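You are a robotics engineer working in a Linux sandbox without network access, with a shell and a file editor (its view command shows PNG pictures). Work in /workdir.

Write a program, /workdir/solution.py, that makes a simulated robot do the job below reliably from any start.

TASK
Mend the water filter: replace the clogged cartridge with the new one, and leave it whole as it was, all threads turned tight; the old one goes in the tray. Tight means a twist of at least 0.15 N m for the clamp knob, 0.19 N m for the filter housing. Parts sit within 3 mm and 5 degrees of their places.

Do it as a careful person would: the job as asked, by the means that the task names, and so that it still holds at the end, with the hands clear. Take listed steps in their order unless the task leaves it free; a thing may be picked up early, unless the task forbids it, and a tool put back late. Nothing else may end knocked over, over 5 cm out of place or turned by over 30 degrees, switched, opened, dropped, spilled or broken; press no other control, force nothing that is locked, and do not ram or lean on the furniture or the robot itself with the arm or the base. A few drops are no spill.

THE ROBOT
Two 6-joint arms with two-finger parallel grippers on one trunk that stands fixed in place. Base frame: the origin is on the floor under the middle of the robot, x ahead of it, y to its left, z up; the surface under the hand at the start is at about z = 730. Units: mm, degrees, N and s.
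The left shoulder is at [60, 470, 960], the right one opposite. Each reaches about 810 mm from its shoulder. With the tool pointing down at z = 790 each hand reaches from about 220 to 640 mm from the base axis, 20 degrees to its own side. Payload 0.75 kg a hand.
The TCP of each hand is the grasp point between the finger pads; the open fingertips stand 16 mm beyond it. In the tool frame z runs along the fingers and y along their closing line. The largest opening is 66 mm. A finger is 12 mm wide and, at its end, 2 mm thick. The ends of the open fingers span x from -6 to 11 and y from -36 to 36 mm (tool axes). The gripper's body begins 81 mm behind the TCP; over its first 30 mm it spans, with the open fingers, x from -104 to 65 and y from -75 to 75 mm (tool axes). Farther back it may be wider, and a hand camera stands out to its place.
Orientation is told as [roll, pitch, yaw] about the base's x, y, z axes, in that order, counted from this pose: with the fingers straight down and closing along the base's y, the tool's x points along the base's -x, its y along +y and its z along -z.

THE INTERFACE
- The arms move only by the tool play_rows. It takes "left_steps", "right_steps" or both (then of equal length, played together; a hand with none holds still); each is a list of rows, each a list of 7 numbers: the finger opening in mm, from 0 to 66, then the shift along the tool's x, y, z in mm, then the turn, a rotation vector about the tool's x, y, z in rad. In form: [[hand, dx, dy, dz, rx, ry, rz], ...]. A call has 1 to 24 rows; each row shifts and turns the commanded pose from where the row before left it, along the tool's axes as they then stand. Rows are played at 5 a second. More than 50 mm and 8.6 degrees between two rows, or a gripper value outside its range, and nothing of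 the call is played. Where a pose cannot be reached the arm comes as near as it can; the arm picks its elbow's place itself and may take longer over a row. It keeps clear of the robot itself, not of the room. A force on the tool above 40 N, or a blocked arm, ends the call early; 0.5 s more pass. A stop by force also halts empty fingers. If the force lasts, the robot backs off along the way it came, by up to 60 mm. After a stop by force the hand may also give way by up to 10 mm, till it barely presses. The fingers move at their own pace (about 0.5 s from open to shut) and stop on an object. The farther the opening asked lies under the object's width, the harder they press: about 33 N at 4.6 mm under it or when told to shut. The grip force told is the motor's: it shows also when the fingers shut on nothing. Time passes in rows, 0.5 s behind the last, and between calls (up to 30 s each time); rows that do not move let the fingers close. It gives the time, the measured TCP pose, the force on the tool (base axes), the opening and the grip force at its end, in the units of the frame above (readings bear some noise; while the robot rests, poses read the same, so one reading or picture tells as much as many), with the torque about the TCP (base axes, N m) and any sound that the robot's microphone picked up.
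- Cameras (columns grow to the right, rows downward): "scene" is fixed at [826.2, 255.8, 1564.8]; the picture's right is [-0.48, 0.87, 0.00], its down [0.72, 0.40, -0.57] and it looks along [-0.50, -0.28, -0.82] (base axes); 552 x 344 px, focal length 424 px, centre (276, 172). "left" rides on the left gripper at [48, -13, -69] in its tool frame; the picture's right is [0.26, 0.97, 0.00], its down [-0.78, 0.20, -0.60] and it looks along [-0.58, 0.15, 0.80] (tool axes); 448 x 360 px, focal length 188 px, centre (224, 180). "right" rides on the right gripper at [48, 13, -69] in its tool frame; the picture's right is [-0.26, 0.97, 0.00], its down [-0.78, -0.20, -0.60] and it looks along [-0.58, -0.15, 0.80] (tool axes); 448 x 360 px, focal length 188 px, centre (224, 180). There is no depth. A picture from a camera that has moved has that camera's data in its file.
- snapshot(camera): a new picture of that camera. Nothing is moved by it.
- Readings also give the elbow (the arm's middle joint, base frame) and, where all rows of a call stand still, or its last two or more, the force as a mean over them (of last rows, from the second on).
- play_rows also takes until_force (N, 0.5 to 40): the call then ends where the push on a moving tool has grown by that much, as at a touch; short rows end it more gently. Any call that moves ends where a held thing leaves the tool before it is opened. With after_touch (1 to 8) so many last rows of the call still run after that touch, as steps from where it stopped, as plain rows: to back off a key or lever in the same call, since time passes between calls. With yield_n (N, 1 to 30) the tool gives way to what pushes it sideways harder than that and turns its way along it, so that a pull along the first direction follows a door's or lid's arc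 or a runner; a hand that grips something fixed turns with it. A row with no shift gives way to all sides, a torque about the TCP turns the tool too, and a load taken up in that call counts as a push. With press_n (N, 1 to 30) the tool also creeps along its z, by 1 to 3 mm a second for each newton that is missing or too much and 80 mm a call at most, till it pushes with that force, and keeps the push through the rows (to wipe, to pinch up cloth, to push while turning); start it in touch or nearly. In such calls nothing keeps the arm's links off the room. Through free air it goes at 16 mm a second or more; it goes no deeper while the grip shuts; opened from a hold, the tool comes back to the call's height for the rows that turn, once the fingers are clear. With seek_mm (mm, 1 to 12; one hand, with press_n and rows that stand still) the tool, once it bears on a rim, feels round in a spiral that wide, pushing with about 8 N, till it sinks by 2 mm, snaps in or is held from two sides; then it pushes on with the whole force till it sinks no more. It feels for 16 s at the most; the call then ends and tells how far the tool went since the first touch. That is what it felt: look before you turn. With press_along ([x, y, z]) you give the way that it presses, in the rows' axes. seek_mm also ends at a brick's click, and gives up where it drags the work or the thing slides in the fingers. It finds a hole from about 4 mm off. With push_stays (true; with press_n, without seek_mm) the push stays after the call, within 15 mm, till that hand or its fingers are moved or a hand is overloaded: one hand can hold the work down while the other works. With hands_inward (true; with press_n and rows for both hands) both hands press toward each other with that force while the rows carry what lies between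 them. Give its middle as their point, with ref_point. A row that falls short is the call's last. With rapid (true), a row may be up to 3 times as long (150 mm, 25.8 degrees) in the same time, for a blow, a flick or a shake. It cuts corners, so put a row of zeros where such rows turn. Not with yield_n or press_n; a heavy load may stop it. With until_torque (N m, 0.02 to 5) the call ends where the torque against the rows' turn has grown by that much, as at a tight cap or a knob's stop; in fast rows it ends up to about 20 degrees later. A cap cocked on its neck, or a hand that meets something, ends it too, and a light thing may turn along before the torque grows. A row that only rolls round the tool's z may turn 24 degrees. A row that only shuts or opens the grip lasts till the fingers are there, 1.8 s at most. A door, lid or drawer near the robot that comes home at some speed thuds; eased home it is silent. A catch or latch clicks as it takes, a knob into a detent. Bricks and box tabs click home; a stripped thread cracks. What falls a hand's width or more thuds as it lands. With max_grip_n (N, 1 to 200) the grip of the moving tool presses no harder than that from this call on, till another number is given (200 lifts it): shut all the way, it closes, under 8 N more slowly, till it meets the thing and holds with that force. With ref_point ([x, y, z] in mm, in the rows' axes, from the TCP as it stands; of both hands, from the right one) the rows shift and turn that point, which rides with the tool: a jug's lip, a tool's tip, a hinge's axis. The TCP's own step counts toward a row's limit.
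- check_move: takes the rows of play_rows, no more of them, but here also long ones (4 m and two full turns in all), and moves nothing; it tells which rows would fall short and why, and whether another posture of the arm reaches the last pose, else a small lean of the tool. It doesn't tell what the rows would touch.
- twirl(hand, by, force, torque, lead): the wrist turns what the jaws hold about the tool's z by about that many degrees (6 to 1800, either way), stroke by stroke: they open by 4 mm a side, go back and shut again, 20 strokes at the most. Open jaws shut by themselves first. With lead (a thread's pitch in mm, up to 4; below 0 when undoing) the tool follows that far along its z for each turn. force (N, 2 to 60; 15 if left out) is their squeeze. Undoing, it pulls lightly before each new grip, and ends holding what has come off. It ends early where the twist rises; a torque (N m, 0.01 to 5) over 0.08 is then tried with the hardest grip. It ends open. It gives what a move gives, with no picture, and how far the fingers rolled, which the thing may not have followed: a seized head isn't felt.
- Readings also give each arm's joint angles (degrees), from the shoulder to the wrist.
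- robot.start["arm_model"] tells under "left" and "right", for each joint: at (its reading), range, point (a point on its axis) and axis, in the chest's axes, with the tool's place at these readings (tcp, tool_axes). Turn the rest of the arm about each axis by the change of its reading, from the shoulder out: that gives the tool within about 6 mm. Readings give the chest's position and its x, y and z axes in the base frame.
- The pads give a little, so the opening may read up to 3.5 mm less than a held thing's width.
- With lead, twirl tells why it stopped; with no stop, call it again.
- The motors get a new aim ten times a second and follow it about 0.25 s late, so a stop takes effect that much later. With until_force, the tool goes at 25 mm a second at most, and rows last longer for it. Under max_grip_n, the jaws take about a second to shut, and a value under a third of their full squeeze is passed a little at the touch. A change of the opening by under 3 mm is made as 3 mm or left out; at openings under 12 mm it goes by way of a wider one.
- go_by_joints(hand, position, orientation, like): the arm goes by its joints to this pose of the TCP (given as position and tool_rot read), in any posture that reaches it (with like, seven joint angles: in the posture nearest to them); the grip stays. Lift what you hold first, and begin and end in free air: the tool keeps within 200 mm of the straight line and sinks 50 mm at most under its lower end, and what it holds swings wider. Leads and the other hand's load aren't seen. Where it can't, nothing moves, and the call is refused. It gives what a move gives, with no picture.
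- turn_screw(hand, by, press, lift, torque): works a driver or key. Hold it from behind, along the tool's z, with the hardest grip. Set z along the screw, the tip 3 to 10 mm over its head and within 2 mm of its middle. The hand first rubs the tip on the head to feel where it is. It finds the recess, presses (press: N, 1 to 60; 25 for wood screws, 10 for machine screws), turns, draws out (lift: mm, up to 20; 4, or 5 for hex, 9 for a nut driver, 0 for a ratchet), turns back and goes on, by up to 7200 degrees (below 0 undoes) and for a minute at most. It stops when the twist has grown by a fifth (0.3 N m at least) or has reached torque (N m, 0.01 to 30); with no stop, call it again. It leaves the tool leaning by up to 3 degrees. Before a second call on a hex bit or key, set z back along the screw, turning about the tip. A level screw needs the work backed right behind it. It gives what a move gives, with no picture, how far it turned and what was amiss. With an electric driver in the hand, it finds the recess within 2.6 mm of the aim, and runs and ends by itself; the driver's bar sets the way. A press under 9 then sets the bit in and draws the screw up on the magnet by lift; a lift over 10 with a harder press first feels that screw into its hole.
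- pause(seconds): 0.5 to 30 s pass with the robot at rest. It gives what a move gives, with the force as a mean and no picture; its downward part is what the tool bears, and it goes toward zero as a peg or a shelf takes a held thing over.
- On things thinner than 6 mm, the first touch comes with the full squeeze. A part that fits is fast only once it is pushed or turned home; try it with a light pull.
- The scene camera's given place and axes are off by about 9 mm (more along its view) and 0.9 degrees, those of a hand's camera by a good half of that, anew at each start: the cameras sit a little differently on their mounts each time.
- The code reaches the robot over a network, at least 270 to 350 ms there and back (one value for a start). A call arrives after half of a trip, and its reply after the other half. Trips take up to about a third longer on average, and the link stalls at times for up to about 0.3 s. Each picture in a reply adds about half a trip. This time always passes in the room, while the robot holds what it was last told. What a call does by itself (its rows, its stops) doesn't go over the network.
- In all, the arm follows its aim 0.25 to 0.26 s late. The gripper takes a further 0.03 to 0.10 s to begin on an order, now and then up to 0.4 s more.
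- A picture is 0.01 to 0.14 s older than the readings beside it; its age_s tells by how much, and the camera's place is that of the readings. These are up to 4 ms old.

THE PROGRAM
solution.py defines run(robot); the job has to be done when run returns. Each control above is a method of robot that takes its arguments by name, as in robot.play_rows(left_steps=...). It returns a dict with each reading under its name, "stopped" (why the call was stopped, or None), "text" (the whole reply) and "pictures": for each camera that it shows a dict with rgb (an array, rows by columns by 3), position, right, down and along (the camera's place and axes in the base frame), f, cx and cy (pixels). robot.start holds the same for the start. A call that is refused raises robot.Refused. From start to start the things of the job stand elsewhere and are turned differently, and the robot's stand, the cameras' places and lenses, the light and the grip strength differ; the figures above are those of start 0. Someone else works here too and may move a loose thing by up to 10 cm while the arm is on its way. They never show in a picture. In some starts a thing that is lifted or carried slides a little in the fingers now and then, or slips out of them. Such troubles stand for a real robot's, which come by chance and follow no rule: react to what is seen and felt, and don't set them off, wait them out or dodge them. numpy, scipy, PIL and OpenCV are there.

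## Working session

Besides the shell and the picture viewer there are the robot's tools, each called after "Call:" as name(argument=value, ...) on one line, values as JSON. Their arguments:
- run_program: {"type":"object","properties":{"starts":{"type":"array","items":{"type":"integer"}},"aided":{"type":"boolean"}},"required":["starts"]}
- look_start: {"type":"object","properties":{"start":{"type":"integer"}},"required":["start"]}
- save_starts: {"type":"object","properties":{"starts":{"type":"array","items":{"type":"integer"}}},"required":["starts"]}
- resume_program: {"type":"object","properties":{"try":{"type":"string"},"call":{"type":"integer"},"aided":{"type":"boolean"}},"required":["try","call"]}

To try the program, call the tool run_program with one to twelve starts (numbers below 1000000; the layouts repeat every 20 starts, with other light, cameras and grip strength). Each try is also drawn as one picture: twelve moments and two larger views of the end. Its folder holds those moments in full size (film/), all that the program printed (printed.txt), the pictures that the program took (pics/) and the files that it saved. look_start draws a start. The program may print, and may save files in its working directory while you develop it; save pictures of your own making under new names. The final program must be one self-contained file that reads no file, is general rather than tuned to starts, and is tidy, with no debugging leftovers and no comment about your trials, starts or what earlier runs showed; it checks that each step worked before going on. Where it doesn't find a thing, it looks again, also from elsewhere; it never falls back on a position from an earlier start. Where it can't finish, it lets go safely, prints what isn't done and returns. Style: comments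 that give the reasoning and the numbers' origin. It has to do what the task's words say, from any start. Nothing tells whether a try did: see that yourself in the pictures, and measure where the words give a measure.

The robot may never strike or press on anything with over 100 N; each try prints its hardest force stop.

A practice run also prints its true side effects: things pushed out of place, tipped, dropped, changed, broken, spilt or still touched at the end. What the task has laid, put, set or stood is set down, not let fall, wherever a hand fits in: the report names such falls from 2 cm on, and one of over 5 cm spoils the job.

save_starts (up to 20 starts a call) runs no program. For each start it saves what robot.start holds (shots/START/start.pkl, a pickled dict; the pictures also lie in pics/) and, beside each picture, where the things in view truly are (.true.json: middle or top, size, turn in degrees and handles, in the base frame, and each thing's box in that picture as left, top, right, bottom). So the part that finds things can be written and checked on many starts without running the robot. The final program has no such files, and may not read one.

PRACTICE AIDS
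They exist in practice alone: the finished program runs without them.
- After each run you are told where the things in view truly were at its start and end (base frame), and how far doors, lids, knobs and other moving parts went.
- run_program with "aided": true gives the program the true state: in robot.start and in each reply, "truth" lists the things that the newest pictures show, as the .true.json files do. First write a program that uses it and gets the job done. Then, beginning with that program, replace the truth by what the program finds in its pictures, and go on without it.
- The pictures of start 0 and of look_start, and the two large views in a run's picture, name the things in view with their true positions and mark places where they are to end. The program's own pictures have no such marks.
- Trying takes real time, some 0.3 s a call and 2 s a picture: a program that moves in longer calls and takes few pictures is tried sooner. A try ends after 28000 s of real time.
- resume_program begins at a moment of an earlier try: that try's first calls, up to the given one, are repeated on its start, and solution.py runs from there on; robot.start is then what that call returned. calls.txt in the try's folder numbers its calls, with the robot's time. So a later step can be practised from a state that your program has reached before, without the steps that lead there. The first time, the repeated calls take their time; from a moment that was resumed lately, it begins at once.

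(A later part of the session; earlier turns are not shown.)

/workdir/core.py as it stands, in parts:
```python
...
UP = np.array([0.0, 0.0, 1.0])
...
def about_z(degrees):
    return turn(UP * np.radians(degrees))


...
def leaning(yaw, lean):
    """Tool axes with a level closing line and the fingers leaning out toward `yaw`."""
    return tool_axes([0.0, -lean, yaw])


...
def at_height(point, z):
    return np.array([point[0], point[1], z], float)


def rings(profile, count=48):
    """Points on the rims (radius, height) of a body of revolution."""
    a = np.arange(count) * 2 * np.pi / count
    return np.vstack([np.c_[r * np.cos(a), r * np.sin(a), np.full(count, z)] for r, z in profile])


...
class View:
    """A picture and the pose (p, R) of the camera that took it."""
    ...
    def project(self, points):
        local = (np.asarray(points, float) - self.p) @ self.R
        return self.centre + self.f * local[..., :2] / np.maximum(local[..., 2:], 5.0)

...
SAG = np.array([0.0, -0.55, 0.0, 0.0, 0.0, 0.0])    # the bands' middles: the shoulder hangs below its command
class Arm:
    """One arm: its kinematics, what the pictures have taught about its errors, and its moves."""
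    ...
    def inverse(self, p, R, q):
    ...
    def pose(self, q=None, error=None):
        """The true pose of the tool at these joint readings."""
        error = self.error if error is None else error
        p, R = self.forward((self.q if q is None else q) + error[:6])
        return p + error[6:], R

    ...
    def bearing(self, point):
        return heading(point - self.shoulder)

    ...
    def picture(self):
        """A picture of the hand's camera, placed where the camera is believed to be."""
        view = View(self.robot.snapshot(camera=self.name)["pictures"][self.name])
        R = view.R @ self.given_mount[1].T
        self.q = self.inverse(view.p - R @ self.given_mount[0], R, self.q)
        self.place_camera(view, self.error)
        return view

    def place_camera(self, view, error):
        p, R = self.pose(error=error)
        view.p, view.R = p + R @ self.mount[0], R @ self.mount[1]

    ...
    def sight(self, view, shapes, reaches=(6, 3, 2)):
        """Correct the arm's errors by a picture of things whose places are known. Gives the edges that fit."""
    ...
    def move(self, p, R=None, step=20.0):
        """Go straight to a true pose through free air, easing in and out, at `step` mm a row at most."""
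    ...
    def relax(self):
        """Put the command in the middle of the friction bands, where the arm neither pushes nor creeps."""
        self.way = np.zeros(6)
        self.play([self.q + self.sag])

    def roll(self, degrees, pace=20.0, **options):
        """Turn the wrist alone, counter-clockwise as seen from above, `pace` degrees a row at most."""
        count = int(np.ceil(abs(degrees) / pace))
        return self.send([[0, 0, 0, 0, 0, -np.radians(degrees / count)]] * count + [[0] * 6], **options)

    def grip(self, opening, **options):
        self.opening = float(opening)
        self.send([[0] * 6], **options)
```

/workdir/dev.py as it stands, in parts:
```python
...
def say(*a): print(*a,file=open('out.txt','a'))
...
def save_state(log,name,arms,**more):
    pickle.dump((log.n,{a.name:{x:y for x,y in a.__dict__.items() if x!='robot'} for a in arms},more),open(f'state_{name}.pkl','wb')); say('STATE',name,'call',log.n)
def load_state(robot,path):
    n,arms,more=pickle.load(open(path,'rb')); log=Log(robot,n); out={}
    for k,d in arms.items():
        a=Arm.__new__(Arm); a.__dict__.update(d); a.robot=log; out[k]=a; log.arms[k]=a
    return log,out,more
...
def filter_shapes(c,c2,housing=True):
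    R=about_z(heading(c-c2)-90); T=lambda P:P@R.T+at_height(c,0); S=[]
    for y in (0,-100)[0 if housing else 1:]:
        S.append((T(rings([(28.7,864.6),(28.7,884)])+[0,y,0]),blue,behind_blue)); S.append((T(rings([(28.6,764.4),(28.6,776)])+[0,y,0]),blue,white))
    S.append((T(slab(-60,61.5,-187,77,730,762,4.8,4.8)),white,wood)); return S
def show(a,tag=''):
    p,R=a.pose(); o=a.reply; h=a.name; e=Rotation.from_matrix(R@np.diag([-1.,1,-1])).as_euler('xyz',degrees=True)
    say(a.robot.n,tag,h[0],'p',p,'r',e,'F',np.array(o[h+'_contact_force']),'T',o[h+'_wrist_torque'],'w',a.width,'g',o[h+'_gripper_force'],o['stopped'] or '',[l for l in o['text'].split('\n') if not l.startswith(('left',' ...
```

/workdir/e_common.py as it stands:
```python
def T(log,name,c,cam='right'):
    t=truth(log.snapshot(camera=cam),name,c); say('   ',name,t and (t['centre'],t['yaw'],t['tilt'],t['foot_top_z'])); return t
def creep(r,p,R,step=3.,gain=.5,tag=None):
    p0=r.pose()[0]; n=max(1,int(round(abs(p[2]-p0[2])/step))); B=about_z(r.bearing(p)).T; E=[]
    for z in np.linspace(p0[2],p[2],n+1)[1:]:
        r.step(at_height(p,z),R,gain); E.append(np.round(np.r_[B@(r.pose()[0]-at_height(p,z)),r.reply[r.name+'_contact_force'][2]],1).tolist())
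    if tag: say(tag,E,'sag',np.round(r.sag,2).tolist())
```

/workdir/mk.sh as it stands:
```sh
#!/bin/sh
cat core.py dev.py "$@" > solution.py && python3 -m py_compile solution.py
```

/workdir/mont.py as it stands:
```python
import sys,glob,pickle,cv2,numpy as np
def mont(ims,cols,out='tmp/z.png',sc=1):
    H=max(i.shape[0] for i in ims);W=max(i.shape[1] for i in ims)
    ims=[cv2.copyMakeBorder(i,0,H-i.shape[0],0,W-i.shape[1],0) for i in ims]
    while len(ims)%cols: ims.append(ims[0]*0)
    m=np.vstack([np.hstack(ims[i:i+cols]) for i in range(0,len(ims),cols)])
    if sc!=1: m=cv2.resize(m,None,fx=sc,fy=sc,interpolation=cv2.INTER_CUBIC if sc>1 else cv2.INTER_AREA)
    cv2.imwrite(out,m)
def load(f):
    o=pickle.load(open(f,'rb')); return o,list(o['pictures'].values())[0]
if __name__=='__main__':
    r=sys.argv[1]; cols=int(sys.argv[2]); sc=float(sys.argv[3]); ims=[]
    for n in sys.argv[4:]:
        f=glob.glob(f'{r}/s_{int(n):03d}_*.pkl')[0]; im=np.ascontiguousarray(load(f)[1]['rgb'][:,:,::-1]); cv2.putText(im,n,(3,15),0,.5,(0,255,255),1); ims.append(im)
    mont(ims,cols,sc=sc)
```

```bash
cd /workdir; cut -c1-330 runs/013_start5/out.txt; cut -c1-170 runs/013_start5/calls.log | head -60; ls runs/013_start5/s_* | tr '\n' ' '
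```

```text
    clamp knob ([492.0, -146.0, 895.0], -178.0, 2, [885.0, 905.0])
setdown [[-5.5, -22.9, 7.5, -0.7], [-6.5, -23.2, 11.7, 4.0], [-6.0, -23.2, 14.8, 8.8], [-5.4, -23.2, 17.3, 9.7], [-4.4, -23.1, 19.8, 12.0], [-4.0, -23.6, 22.7, 12.5], [-2.6, -23.9, 25.6, 15.2], [-1.1, -24.0, 28.0, 17.5], [-0.2, -24.1, 30.3, 17.8], [0.9, -24.3, 32.4, 20.2], [1.9, -24.4, 34.6, 22.6], [2.8, -24.2, 36.5, 23.2], [3.3
246
204 at r p [ 484.1 -154.1  890.7] r [ 0.4  1.3 36.2] F [2.4 0.7 3.5] T [-0.1, 0.21, -0.01] w 42.0 g 0.0  
207 plate r p [ 482.8 -156.4  918.9] r [ 0.6  3.3 35.9] F [ 0.9  0.4 -2.6] T [0.01, -0.06, -0.02] w 0.0 g 22.9  
210  r p [ 486.2 -152.6  933.2] r [ 0.3  1.4 36.6] F [11.9  7.9  0.9] T [-0.06, 0.18, -0.03] w 0.0 g 23.5  
    seal plate ([486.0, -149.0, 844.0], -91.0, 0, [836.0, 852.0])
setdown [[2.2, -12.9, 134.7, -3.9], [2.4, -11.8, 139.2, 0.1], [3.4, -11.8, 141.5, 4.7], [3.7, -11.5, 139.2, 4.4], [3.9, -11.6, 136.4, 4.3], [4.3, -11.7, 134.7, 4.8], [4.1, -11.5, 134.7, 5.2], [4.5, -11.6, 133.0, 3.9], [3.0, -11.6, 133.0, 4.1], [3.3, -11.6, 132.3, 3.4], [-0.2, -11.4, 119.5, 3.9], [0.0, -11.4, 120.7, 2.8], [-0.2, 
183
296 at r p [400.5 -96.8 979.5] r [ 3.  -2.7 46.6] F [-2.9 -2.2 -3. ] T [0.13, -0.17, -0.01] w 65.5 g 0.1 stopped in row 7 (right hand): the force on the tool passed its limit at 40 N (the readings are from after the stop) (hand on the other arm); the commanded pose is now the measured one ['stops so far: 1, the hardest at 40 N',
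299 cart r p [392.9 -92.1 980.4] r [ 3.4 -2.5 47.8] F [3.8 4.2 2.9] T [-0.08, 0.08, 0.03] w 0.0 g 5.0  ['stops so far: 1, the hardest at 40 N']
lift [[-2.1, 7.6, -2.1, -3.8], [-1.9, 6.9, -1.9, 1.6], [-1.9, 6.6, -3.9, 2.1], [-1.7, 6.6, -4.1, 2.3], [-2.4, 6.5, -4.6, 2.6], [-0.6, 6.5, -1.8, -2.3], [-1.8, 6.2, -2.4, 2.1], [-2.7, 6.3, -3.4, 2.3], [0.2, 6.2, 0.6, -1.6], [-1.9, 6.1, 0.1, 0.9], [-3.4, 6.5, -5.5, -1.4], [-1.0, 6.1, -4.0, -0.5], [-2.0, 6.2, -3.0, 1.1], [-2.7, 6.1
    clogged cartridge ([485.0, -149.0, 800.0], -92.0, 0, [764.0, 836.0])
setdown [[0.4, 2.3, 0.2, 2.3], [-1.4, 1.8, -2.0, 2.3], [0.8, 1.2, -0.5, 1.1], [-0.8, 1.3, -1.7, 2.0], [1.1, 1.4, -0.2, 1.7], [-1.2, 1.0, -1.9, 2.1]] sag [0.21, -0.21, 0.35, 0.49, -0.18, -0.39]
238
STATE c call 364
255
164
163 play_ r t=278 p=[490.9,-153.5,905.6] r=[0.8,-1.5,-172.8] F=[0.0,0.7,-4.4] T=[0.05,-0.11,-0.04] w=25.1 g=29.8  
164 play_ r t=281 p=[491.4,-153.4,910.6] r=[0.0,1.3,37.6] F=[6.0,5.1,-1.5] T=[-0.06,-0.02,0.03] w=25.1 g=30.1  
165 snap right
166 snap right
167 play_ l t=285 p=[411.0,-100.0,860.6] r=[0.7,-60.0,-36.0] F=[-3.3,8.3,2.6] T=[-0.05,0.05,-0.2] w=66.0 g=0.1  
168 snap left
169 play_ r t=287 p=[487.4,-154.1,922.3] r=[0.1,2.5,37.8] F=[0.9,0.3,-3.7] T=[0.08,-0.21,-0.05] w=25.1 g=30.0  
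170 play_ r t=291 p=[366.9,-199.0,919.2] r=[-1.6,2.6,41.3] F=[33.4,-6.5,-1.0] T=[0.47,1.94,-0.95] w=25.1 g=29.7  
171 play_ r t=294 p=[355.5,-178.5,814.6] r=[-1.0,0.1,46.6] F=[4.9,-13.8,27.8] T=[1.2,0.58,0.02] w=24.9 g=30.6  {'right hand out of reach,approached as far as the arm can'
172 snap right
173 play_ r t=296 p=[345.7,-185.9,819.3] r=[-1.0,4.9,46.9] F=[8.2,-10.5,-0.7] T=[0.6,0.21,-0.32] w=25.1 g=30.2  
174 play_ r t=297 p=[345.3,-186.8,820.4] r=[-1.1,4.4,47.0] F=[13.4,-3.3,4.0] T=[0.33,0.44,-0.17] w=25.1 g=30.4  
175 play_ r t=298 p=[345.6,-186.5,820.4] r=[-1.1,4.0,47.0] F=[12.2,-7.5,8.8] T=[0.65,0.57,-0.23] w=24.9 g=30.1  
176 play_ r t=299 p=[346.0,-186.0,819.8] r=[-1.1,3.8,47.0] F=[11.5,-8.5,9.7] T=[0.71,0.64,-0.26] w=24.9 g=30.0  
177 play_ r t=300 p=[346.6,-185.2,819.3] r=[-1.1,3.4,47.1] F=[10.7,-8.4,12.0] T=[0.8,0.63,-0.25] w=24.9 g=30.4  
178 play_ r t=301 p=[347.2,-185.2,819.1] r=[-1.1,3.1,47.0] F=[9.2,-10.5,12.5] T=[0.84,0.63,-0.28] w=24.9 g=29.7  
179 play_ r t=302 p=[348.4,-184.4,818.9] r=[-1.1,2.7,47.0] F=[9.1,-12.5,15.2] T=[0.91,0.68,-0.27] w=24.9 g=29.7  
180 play_ r t=303 p=[349.4,-183.3,818.2] r=[-1.1,2.3,47.0] F=[8.9,-13.4,17.5] T=[0.94,0.69,-0.23] w=24.9 g=30.1  
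181 play_ r t=304 p=[350.1,-182.7,817.5] r=[-1.1,2.0,47.0] F=[8.0,-12.9,17.8] T=[0.94,0.64,-0.19] w=24.9 g=30.1  
182 play_ r t=305 p=[350.9,-182.0,816.5] r=[-1.1,1.6,47.1] F=[7.6,-12.6,20.2] T=[1.04,0.62,-0.11] w=24.9 g=30.1  
183 play_ r t=306 p=[351.7,-181.3,815.6] r=[-1.1,1.3,47.1] F=[5.7,-13.1,22.6] T=[1.14,0.67,-0.12] w=24.9 g=29.9  
184 play_ r t=307 p=[352.2,-180.5,814.5] r=[-1.1,1.1,47.2] F=[5.5,-13.9,23.2] T=[1.16,0.66,-0.1] w=24.9 g=30.1  
185 play_ r t=308 p=[352.6,-180.2,813.1] r=[-1.1,0.8,47.2] F=[7.1,-13.5,24.8] T=[1.27,0.64,-0.06] w=24.9 g=29.7  
186 play_ r t=309 p=[352.6,-180.2,811.1] r=[-1.1,0.8,47.2] F=[5.7,-15.5,25.2] T=[1.28,0.64,-0.08] w=24.9 g=29.9  
187 play_ r t=310 p=[352.5,-180.6,809.5] r=[-1.1,1.0,47.2] F=[5.7,-13.7,23.6] T=[1.22,0.58,-0.08] w=24.9 g=29.6  {'right hand out of reach,approached as far as the arm ca
188 play_ r t=311 p=[351.7,-180.4,808.2] r=[-1.0,1.1,47.2] F=[5.2,-13.6,23.6] T=[1.18,0.52,-0.02] w=24.9 g=29.9  {'right hand out of reach,approached as far as the arm ca
189 play_ r t=312 p=[351.4,-180.4,807.8] r=[-1.0,1.2,47.2] F=[6.4,-11.7,22.0] T=[1.14,0.51,-0.04] w=24.9 g=29.5  {'right hand out of reach,approached as far as the arm ca
190 play_ r t=314 p=[351.2,-180.5,807.6] r=[-0.9,1.2,47.2] F=[5.8,-13.3,21.7] T=[1.09,0.54,-0.05] w=25.1 g=29.8  {'right hand out of reach,approached as far as the arm ca
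191 play_ r t=315 p=[351.1,-180.5,807.3] r=[-0.9,1.2,47.2] F=[5.9,-12.3,21.0] T=[1.13,0.5,-0.06] w=25.1 g=30.3  
192 play_ r t=316 p=[351.0,-180.6,807.1] r=[-0.9,1.3,47.2] F=[5.1,-13.0,21.1] T=[1.09,0.53,-0.07] w=25.1 g=30.1  {'right hand out of reach,approached as far as the arm ca
193 play_ r t=317 p=[350.9,-180.6,806.9] r=[-0.9,1.3,47.2] F=[6.2,-11.9,21.4] T=[1.1,0.51,-0.04] w=25.1 g=30.0  {'right hand out of reach,approached as far as the arm can
194 play_ r t=318 p=[350.5,-188.4,838.4] r=[-1.4,3.0,46.4] F=[-1.0,-0.3,-3.7] T=[0.16,-0.05,-0.05] w=25.1 g=29.5  
195 play_ r t=320 p=[356.1,-193.9,839.4] r=[-1.9,3.1,45.8] F=[3.7,-3.9,4.5] T=[0.32,0.28,-0.04] w=43.9 g=0.1  
196 play_ r t=324 p=[347.4,-179.5,833.8] r=[-0.9,1.7,47.9] F=[4.8,-9.5,20.0] T=[1.15,0.63,0.02] w=43.4 g=0.0  
197 snap right
198 play_ r t=327 p=[335.5,-170.4,970.2] r=[0.0,2.9,48.8] F=[-0.1,0.5,-3.6] T=[0.11,-0.16,0.0] w=45.0 g=0.0  
199 play_ r t=329 p=[336.0,-170.1,970.6] r=[-0.1,2.7,48.8] F=[2.2,3.5,1.6] T=[-0.19,0.12,-0.04] w=66.0 g=0.1  
200 play_ r t=333 p=[488.0,-158.4,934.1] r=[0.3,3.5,37.2] F=[-7.3,-5.2,-0.7] T=[-0.04,0.06,0.04] w=66.0 g=0.1  
201 snap right
202 play_ r t=334 p=[488.3,-158.3,934.1] r=[0.3,3.5,36.9] F=[-7.9,-5.4,-2.0] T=[0.0,0.04,0.01] w=42.0 g=0.1  
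203 snap left
204 play_ r t=339 p=[485.9,-158.4,889.2] r=[0.4,3.9,36.8] F=[2.4,0.7,3.5] T=[-0.1,0.21,-0.01] w=42.0 g=0.0  
205 play_ r t=340 p=[484.6,-160.6,916.3] r=[0.5,5.9,36.6] F=[-1.7,-1.1,-4.7] T=[0.05,-0.18,0.03] w=42.0 g=0.1  
206 snap right
207 play_ r t=343 p=[484.7,-160.6,917.7] r=[0.6,5.9,36.5] F=[0.9,0.4,-2.6] T=[0.01,-0.06,-0.02] w=0.0 g=22.9  
208 snap right
209 snap left
210 play_ r t=346 p=[488.1,-156.8,931.7] r=[0.3,4.0,37.2] F=[11.9,7.9,0.9] T=[-0.06,0.18,-0.03] w=0.0 g=23.5  
211 snap right
212 snap left
213 play_ r t=348 p=[487.9,-156.5,956.5] r=[0.3,4.0,37.3] F=[11.2,7.8,2.0] T=[-0.05,0.19,0.03] w=0.0 g=23.0  
214 play_ r t=352 p=[359.2,-118.6,991.9] r=[-2.4,3.9,51.4] F=[19.6,-3.0,1.8] T=[-0.22,0.16,-0.07] w=0.0 g=23.1  
215 play_ r t=355 p=[364.2,-118.1,941.8] r=[-2.9,-0.4,51.5] F=[4.5,-12.1,34.7] T=[0.03,0.12,-0.09] w=0.0 g=23.1  {'right hand out of reach,approached as far as the arm ca
216 snap right
217 play_ r t=357 p=[345.6,-102.3,1074.2] r=[-1.1,4.0,53.0] F=[-7.1,-9.5,-3.9] T=[0.08,-0.12,-0.06] w=0.0 g=23.0  
218 play_ r t=358 p=[344.9,-101.5,1075.8] r=[-0.9,4.2,53.2] F=[1.2,0.5,0.1] T=[0.02,0.07,-0.01] w=0.0 g=23.1  
219 play_ r t=360 p=[345.5,-100.7,1075.0] r=[-1.0,3.8,53.2] F=[4.8,7.0,4.7] T=[-0.11,0.18,-0.02] w=0.0 g=23.2  
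220 play_ r t=360 p=[345.4,-100.3,1069.8] r=[-1.0,4.0,53.3] F=[5.8,8.2,4.4] T=[-0.14,0.13,-0.02] w=0.0 g=22.6  
221 play_ r t=362 p=[345.6,-100.2,1064.0] r=[-1.0,4.3,53.3] F=[6.4,9.0,4.3] T=[-0.14,0.15,0.01] w=0.0 g=22.8  
222 play_ r t=363 p=[345.9,-100.0,1059.3] r=[-1.0,4.5,53.3] F=[7.9,9.4,4.8] T=[-0.09,0.15,0.0] w=0.0 g=22.8  
runs/013_start5/s_165_right.pkl runs/013_start5/s_166_right.pkl runs/013_start5/s_168_left.pkl runs/013_start5/s_172_right.pkl runs/013_start5/s_197_right.pkl runs/013_start5/s_201_right.pkl runs/013_start5/s_203_left.pkl runs/013_start5/s_206_right.pkl runs/013_start5/s_208_right.pkl runs/013_start5/s_209_left.pkl runs/013_start5/s_211_right.pkl runs/013_start5/s_212_left.pkl runs/013_start5/s_216_right.pkl runs/013_start5/s_288_right.pkl runs/013_start5/s_292_right.pkl runs/013_start5/s_293_left.pkl runs/013_start5/s_298_right.pkl runs/013_start5/s_344_right.pkl runs/013_start5/s_345_left.pkl runs/013_start5/s_350_right.pkl runs/013_start5/s_360_right.pkl runs/013_start5/s_364_right.pkl runs/013_start5/s_366_right.pkl runs/013_start5/s_368_right.pkl 
```

View /workdir/runs/013_start5/film.png

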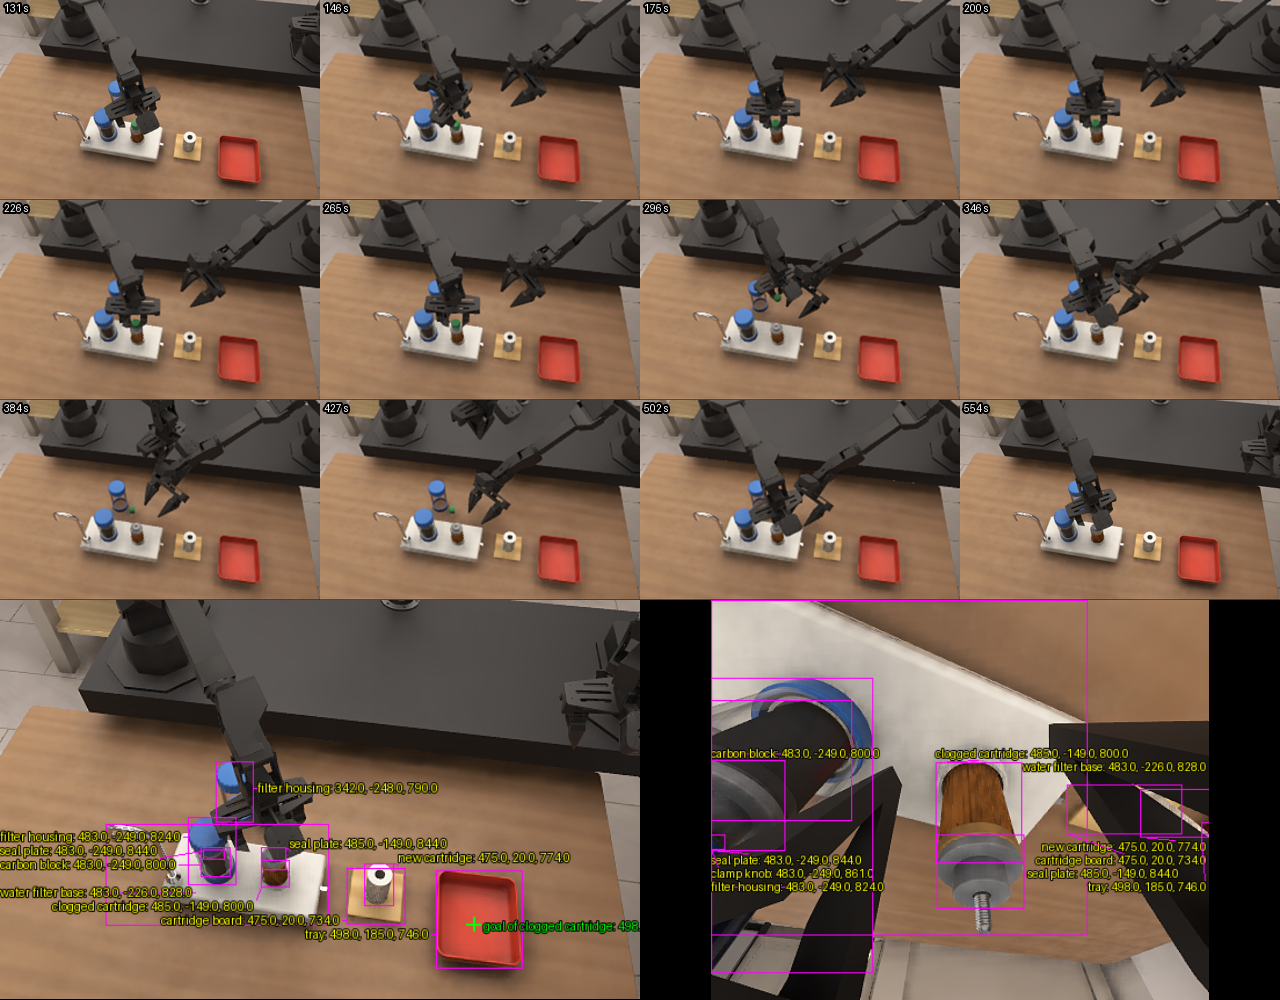

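```bash
cd /workdir; cat > e11.py <<'E'
def setdown(r,s,z):
    R=leaning(r.bearing(s),0); p=r.pose()[0]
    r.move(at_height(s,p[2]),R); r.move(at_height(s,z+12),R); r.picture()
    creep(r,at_height(s,z-6),R,gain=0,tag='setdown'); r.relax()
    r.grip(min(66,r.width+20)); r.move(at_height(s,z+25),R,step=8); r.picture(); r.move(at_height(s,930),R); r.grip(66)
def run(robot):
    log,A,m=load_state(robot,'/workdir/runs/012_start5/state_k9.pkl'); r=A['right']; l=A['left']; c=np.array([485.5,-149.5,0]); c2=np.array([483,-249.4,0]); b=r.bearing(c); u=about_z(b)@[1,0,0]
    S=filter_shapes(c,c2,False); r.sag=SAG; R=leaning(b,0)
    l.move([330,300,1000],leaning(-30,0))
    p,R0=r.pose(); r.move(p+UP*25,R0,step=8); r.roll(-150); r.picture(); T(log,'clamp knob',c)
    r.move(at_height(c,925),R)
    sk=np.array([330,-140,0]); setdown(r,sk,730+24)
    r.move(at_height(c,925),R); r.move(at_height(c,895),R); say(r.sight(r.picture(),S)); r.grip(42)
    r.move(at_height(c,858),R,step=8); show(r,'at'); r.relax(); r.picture(); r.grip(0); show(r,'plate'); r.picture()
    r.move(at_height(c,905),R,step=6); show(r); T(log,'seal plate',c); r.move(at_height(c,925),R)
    sp=np.array([320,-70,0]); setdown(r,sp,730+22)
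    r.move(at_height(c,925),R); r.move(at_height(c,885),R); say(r.sight(r.picture(),S))
    r.move(at_height(c,830),R,step=8); show(r,'at'); r.relax(); r.picture(); r.grip(0,max_grip_n=15); show(r,'cart')
    creep(r,at_height(c,851),R,gain=0,tag='lift')
    r.move(at_height(c,955),R,step=8); T(log,'clogged cartridge',c)
    so=np.array([320,10,0]); setdown(r,so,730+66)
    r.move(at_height(c,925),R); r.move(at_height(c,895),R); say(r.sight(r.picture(),S))
    r.move(at_height(c-45*u,895),leaning(b,0)); r.move(at_height(c-45*u,850),leaning(b,0)); say(r.sight(r.picture(),S))
    r.move(at_height(c-45*u,820),leaning(b,0)); say(r.sight(r.picture(),S)); r.move(at_height(c-45*u,925),leaning(b,0))
    save_state(log,'c',[l,r],c=c,c2=c2,s=m['s'],sk=sk,sp=sp,so=so)
E
./mk.sh e_common.py e11.py
```

```text
(no output)
```

Call:
resume_program(try="runs/012_start5", call=162, aided=true)

```text
start 5: the program ran to its end; ended at 426 s after 88 calls; force stops 0; side effects: none; picture: runs/014_start5/film.png
truly, at the start (base frame, mm): water filter base middle [483.0, -227.0, 828.0], turned -92.0 degrees; new cartridge middle [475.0, 20.0, 774.0], turned -90.0 degrees; seal plate middle [486.0, -150.0, 844.0], turned -92.0 degrees; carbon block middle [482.0, -250.0, 800.0], turned -92.0 degrees; seal plate middle [482.0, -250.0, 844.0], turned -92.0 degrees; filter housing middle [486.0, -150.0, 824.0], turned -92.0 degrees; filter housing middle [482.0, -250.0, 824.0], turned -92.0 degrees; clogged cartridge middle [486.0, -150.0, 800.0], turned -92.0 degrees; filter scrap top [498.0, 185.0, 734.0], turned -89.0 degrees; cartridge board middle [475.0, 20.0, 734.0], turned -90.0 degrees; tray middle [498.0, 185.0, 746.0], turned -89.0 degrees
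truly, at the end (base frame, mm): water filter base middle [483.0, -226.0, 828.0], turned -91.0 degrees; new cartridge middle [475.0, 20.0, 774.0], turned -90.0 degrees; seal plate middle [325.0, -68.0, 738.0], turned -71.0 degrees; carbon block middle [483.0, -249.0, 800.0], turned -91.0 degrees; seal plate middle [483.0, -249.0, 844.0], turned -91.0 degrees; clamp knob middle [333.0, -138.0, 739.0], turned -164.0 degrees; filter housing middle [342.0, -248.0, 790.0], turned 23.0 degrees; clamp knob middle [483.0, -249.0, 861.0], turned -91.0 degrees; filter housing middle [483.0, -249.0, 824.0], turned -91.0 degrees; clogged cartridge middle [328.0, 9.0, 766.0], turned -71.0 degrees; filter scrap top [498.0, 185.0, 734.0], turned -89.0 degrees; cartridge board middle [475.0, 20.0, 734.0], turned -90.0 degrees; tray middle [498.0, 185.0, 746.0], turned -89.0 degrees
```

```bash
cd /workdir; cut -c1-330 runs/014_start5/out.txt; ls runs/014_start5/s_* | sed 's/.*s_//' | tr '\n' ' '
```

```text
    clamp knob ([492.0, -146.0, 896.0], -178.0, 1, [886.0, 906.0])
setdown [[1.7, 0.0, 0.5, 2.1], [0.6, -0.5, 0.4, 10.5], [0.7, -0.8, 2.9, 14.1], [1.4, -0.8, 5.8, 19.3], [1.6, -0.8, 8.5, 19.8]] sag [0.01, -0.67, 0.25, 0.0, -0.18, 0.0]
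203
188 at r p [ 485.5 -149.7  857. ] r [ 0.1  0.4 36.8] F [1.6 1.  2.3] T [-0.16, 0.12, 0.01] w 42.0 g 0.1  
191 plate r p [ 485.6 -150.1  857. ] r [-0.   0.4 36.8] F [-4.7 -2.8  0.2] T [0.18, -0.14, 0.03] w 37.6 g 29.8  
193  r p [ 486.7 -149.3  905.2] r [-0.  -0.1 37.1] F [ 1.3  0.6 -3.7] T [0.04, -0.21, 0.01] w 37.6 g 29.8  
    seal plate ([486.0, -149.0, 892.0], -91.0, 1, [884.0, 901.0])
setdown [[3.6, -1.3, 1.0, 1.9], [-0.0, -1.3, -0.4, 3.2], [2.1, -1.3, 1.5, 1.8], [0.1, -1.4, 0.1, 3.5], [0.3, -1.4, 2.8, 10.3], [4.0, -1.1, 5.6, 9.0]] sag [-0.01, -1.02, 0.33, 0.0, -0.2, 0.0]
229
214 at r p [ 485.1 -151.3  828.4] r [ 0.1  0.2 36.9] F [-1.9 -2.3  1.7] T [-0.16, 0.14, 0.03] w 65.7 g 0.0  
217 cart r p [ 486.  -150.5  829.5] r [ 0.2  0.  37. ] F [ 0.4  0.5 -0.8] T [0.07, -0.01, -0.04] w 38.4 g 14.3  
lift [[0.5, -1.0, 0.4, -4.6], [-0.4, -0.8, -2.0, -3.5], [-1.9, -0.3, -4.1, -2.9], [-1.2, -0.3, -4.3, -3.3], [0.2, -0.0, -1.6, -4.1], [-0.4, -0.6, -3.0, -1.5], [0.2, -0.5, -0.4, -4.3]] sag [-0.04, -1.03, 0.27, 0.0, -0.09, 0.0]
    clogged cartridge ([487.0, -148.0, 926.0], -94.0, 1, [890.0, 963.0])
setdown [[-0.0, -3.3, 1.6, 0.3], [-1.0, -2.9, -0.9, 0.6], [1.2, -3.0, 1.9, 1.2], [1.1, -3.3, 2.0, 11.0], [1.2, -3.7, 4.4, 14.7], [1.5, -3.6, 6.9, 14.1]] sag [-0.04, -1.28, 0.35, 0.0, -0.31, 0.0]
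235
236
179
STATE c call 250
167_right.pkl 168_right.pkl 172_right.pkl 181_right.pkl 186_right.pkl 190_right.pkl 192_right.pkl 194_right.pkl 198_right.pkl 208_right.pkl 213_right.pkl 216_right.pkl 226_right.pkl 229_right.pkl 239_right.pkl 244_right.pkl 247_right.pkl 249_right.pkl 
```

```bash
cd /workdir; python3 mont.py runs/014_start5 3 1.3 167 172 181 186 192 208 213 229 239 244 247 249
```

```text
(no output)
```

View /workdir/tmp/z.png

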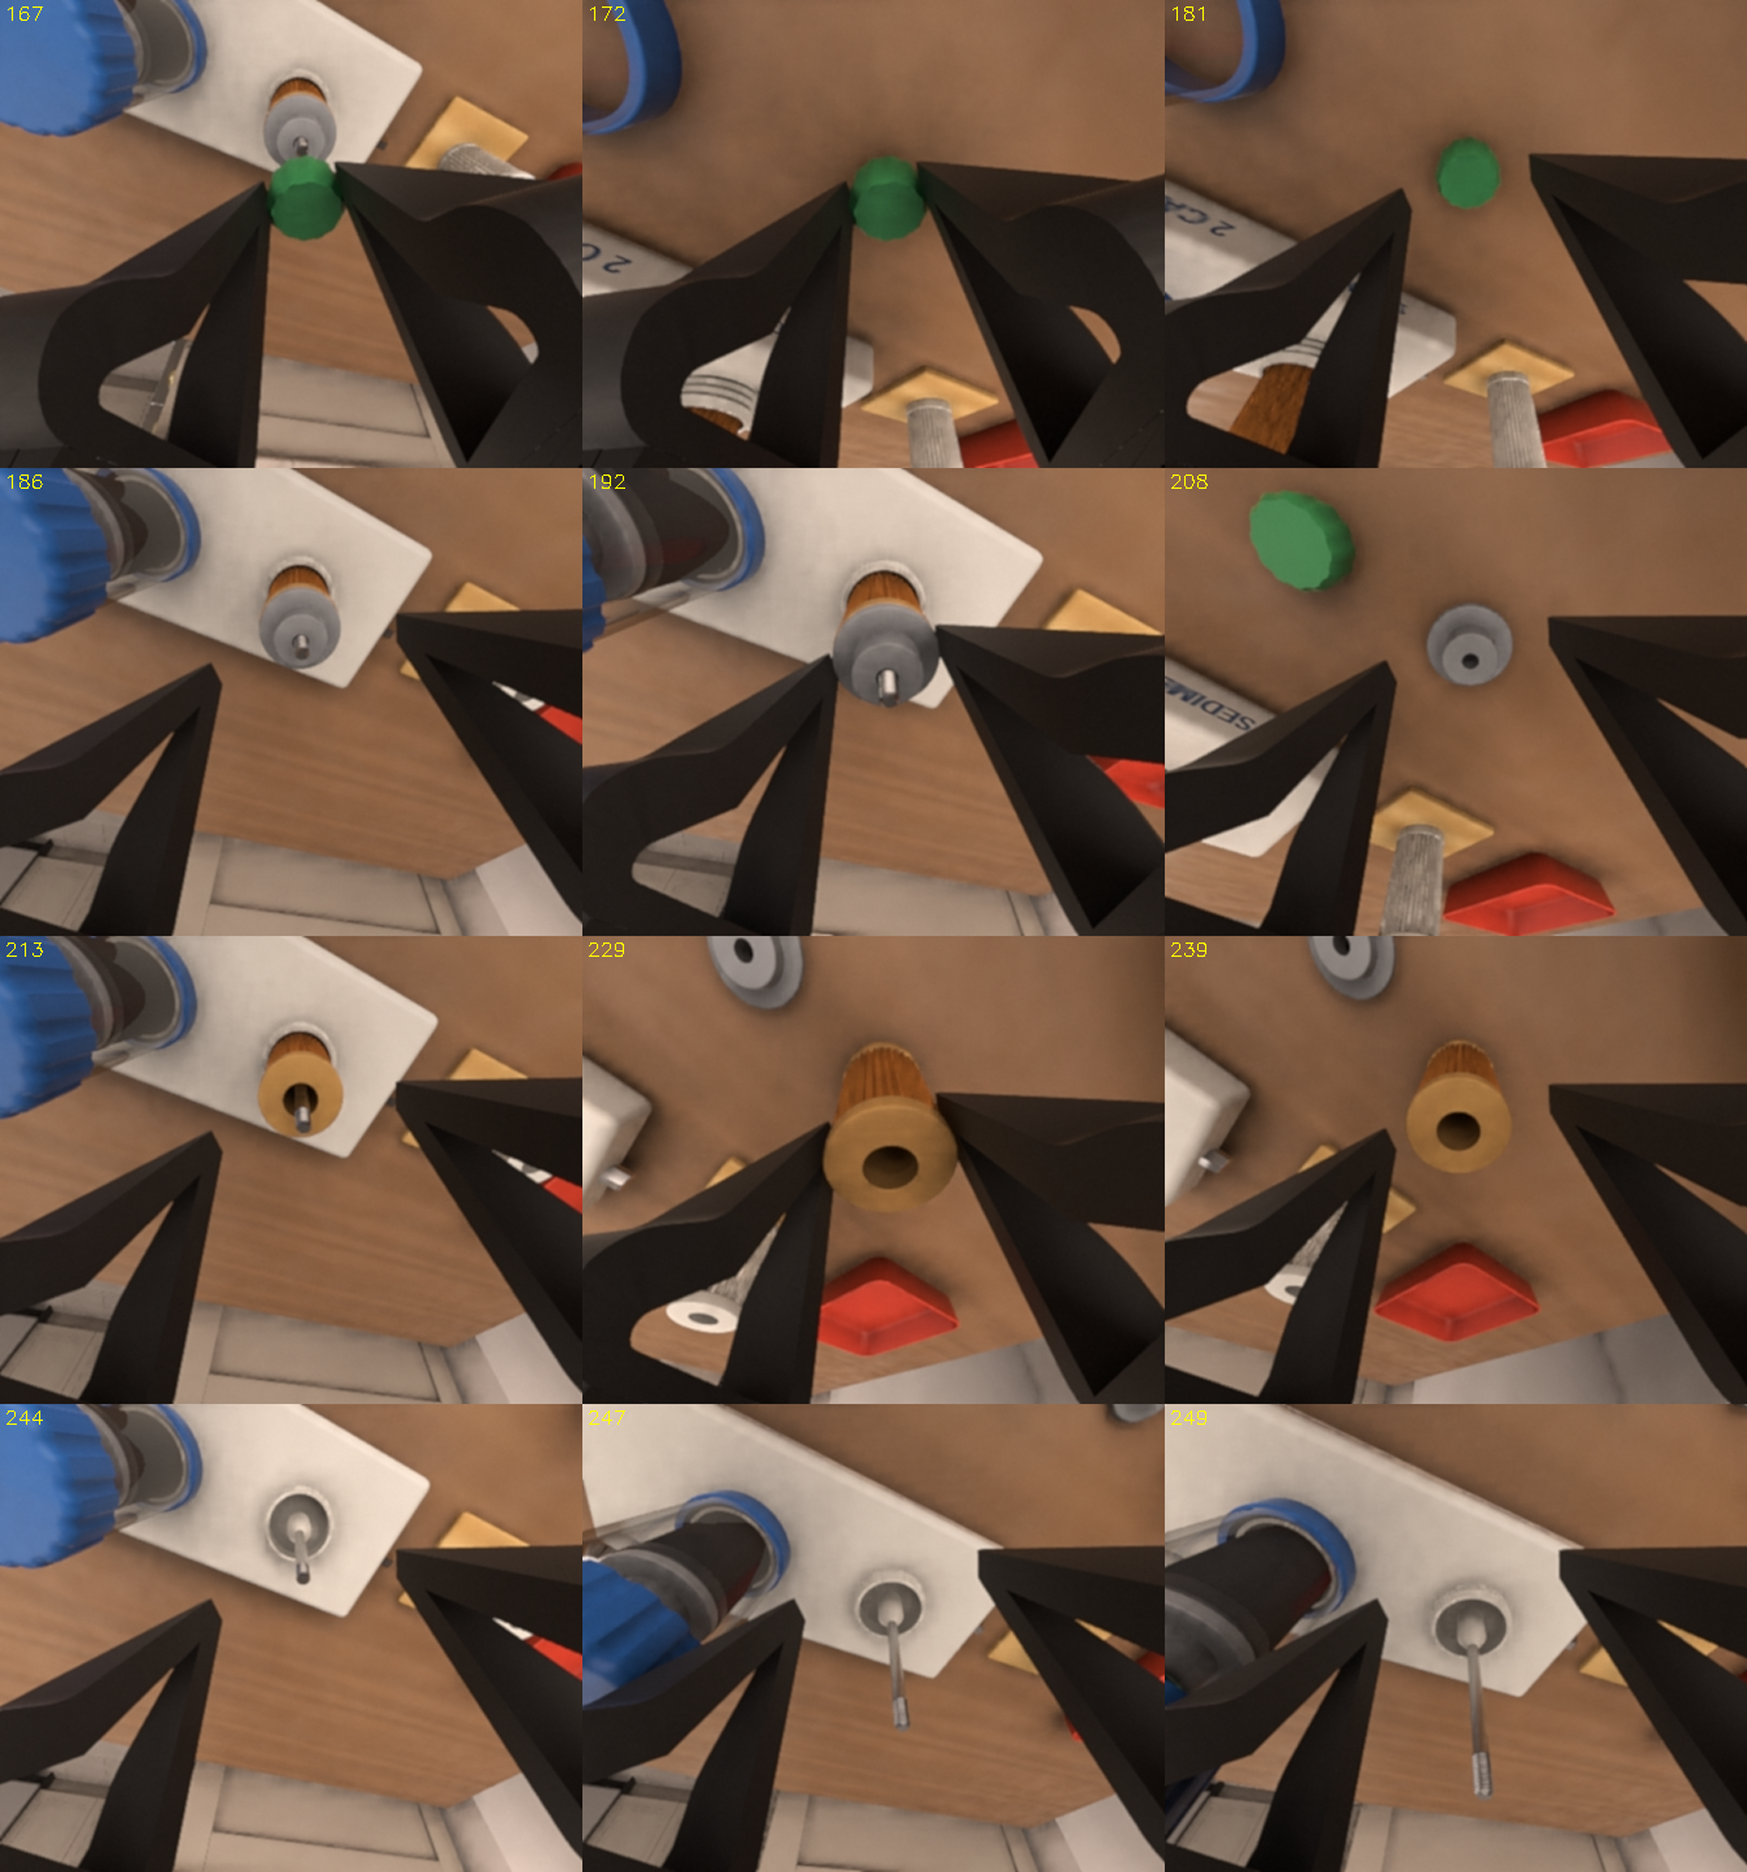

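```bash
cd /workdir; cat > ov.py <<'E'
import pickle,glob,cv2,numpy as np
from core import *
from mont import mont
np.set_printoptions(precision=2,suppress=True,linewidth=200)
def getview(run,n):
    f=glob.glob(f'{run}/s_{int(n):03d}_*.pkl')[0]; o=pickle.load(open(f,'rb')); name=list(o['pictures'])[0]
    v=View(o['pictures'][name]); a=None
    if 'arm' in o:
        a=Arm.__new__(Arm); a.__dict__.update(o['arm'])
        R=v.R@a.given_mount[1].T; a.q=a.inverse(v.p-R@a.given_mount[0],R,a.q); a.place_camera(v,a.error)
    return v,a,o
def crop(v,centre,half,sc,curves=(),gain=1.):
    u=np.round(v.project(np.array(centre,float))).astype(int); M=np.array([[sc,0,-(u[0]-half)*sc],[0,sc,-(u[1]-half)*sc]],float)
    im=cv2.warpAffine(np.clip(v.rgb[:,:,::-1]*gain,0,255).astype(np.uint8),M,(2*half*sc,2*half*sc),flags=cv2.INTER_CUBIC)
    for P in curves:
        for x in (v.project(P)-u+half)*sc: cv2.circle(im,(int(round(x[0])),int(round(x[1]))),1,(0,0,255),-1)
    return im
E
python3 - <<'E'
from ov import *
from dev import filter_shapes
import dev; dev.__dict__.update({k:v for k,v in globals().items() if k not in dev.__dict__})
c=np.array([485.5,-149.5,0]); c2=np.array([483,-249.4,0]); S=filter_shapes(c,c2,False); ims=[]
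v,a,o=getview('runs/014_start5',249); a.sight(v,S)
ims.append(crop(v,c+[0,0,770],42,7,[rings([(24,776),(21,776),(7,790)],24)+c]))
ims.append(crop(v,c+[0,0,858],30,10,[rings([(3,866),(3,852)],12)+c]))
v,a,o=getview('runs/014_start5',244); a.sight(v,S)
ims.append(crop(v,c+[0,0,800],42,7,[rings([(24,776),(21,776),(3,866)],24)+c]))
v,a,o=getview('runs/014_start5',192)
ims.append(crop(v,c+[0,0,845],50,6,[rings([(19.5,836),(19.5,842),(12,852)],24)+c]))
v,a,o=getview('runs/014_start5',208); s=np.array([325,-68,0.])
ims.append(crop(v,s+[0,0,740],42,7,[rings([(19.5,730),(19.5,736),(12,746),(3.5,746)],24)+s]))
v,a,o=getview('runs/014_start5',213); a.sight(v,S)
ims.append(crop(v,c+[0,0,830],50,6,[rings([(20,836),(8,836)],24)+c]))
mont(ims,3)
E
```

```text
Traceback (most recent call last):
  File "<stdin>", line 2, in <module>
  File "/workdir/dev.py", line 4, in <module>
    np.set_printoptions(precision=1, suppress=True, linewidth=200)
    ^^
NameError: name 'np' is not defined
```

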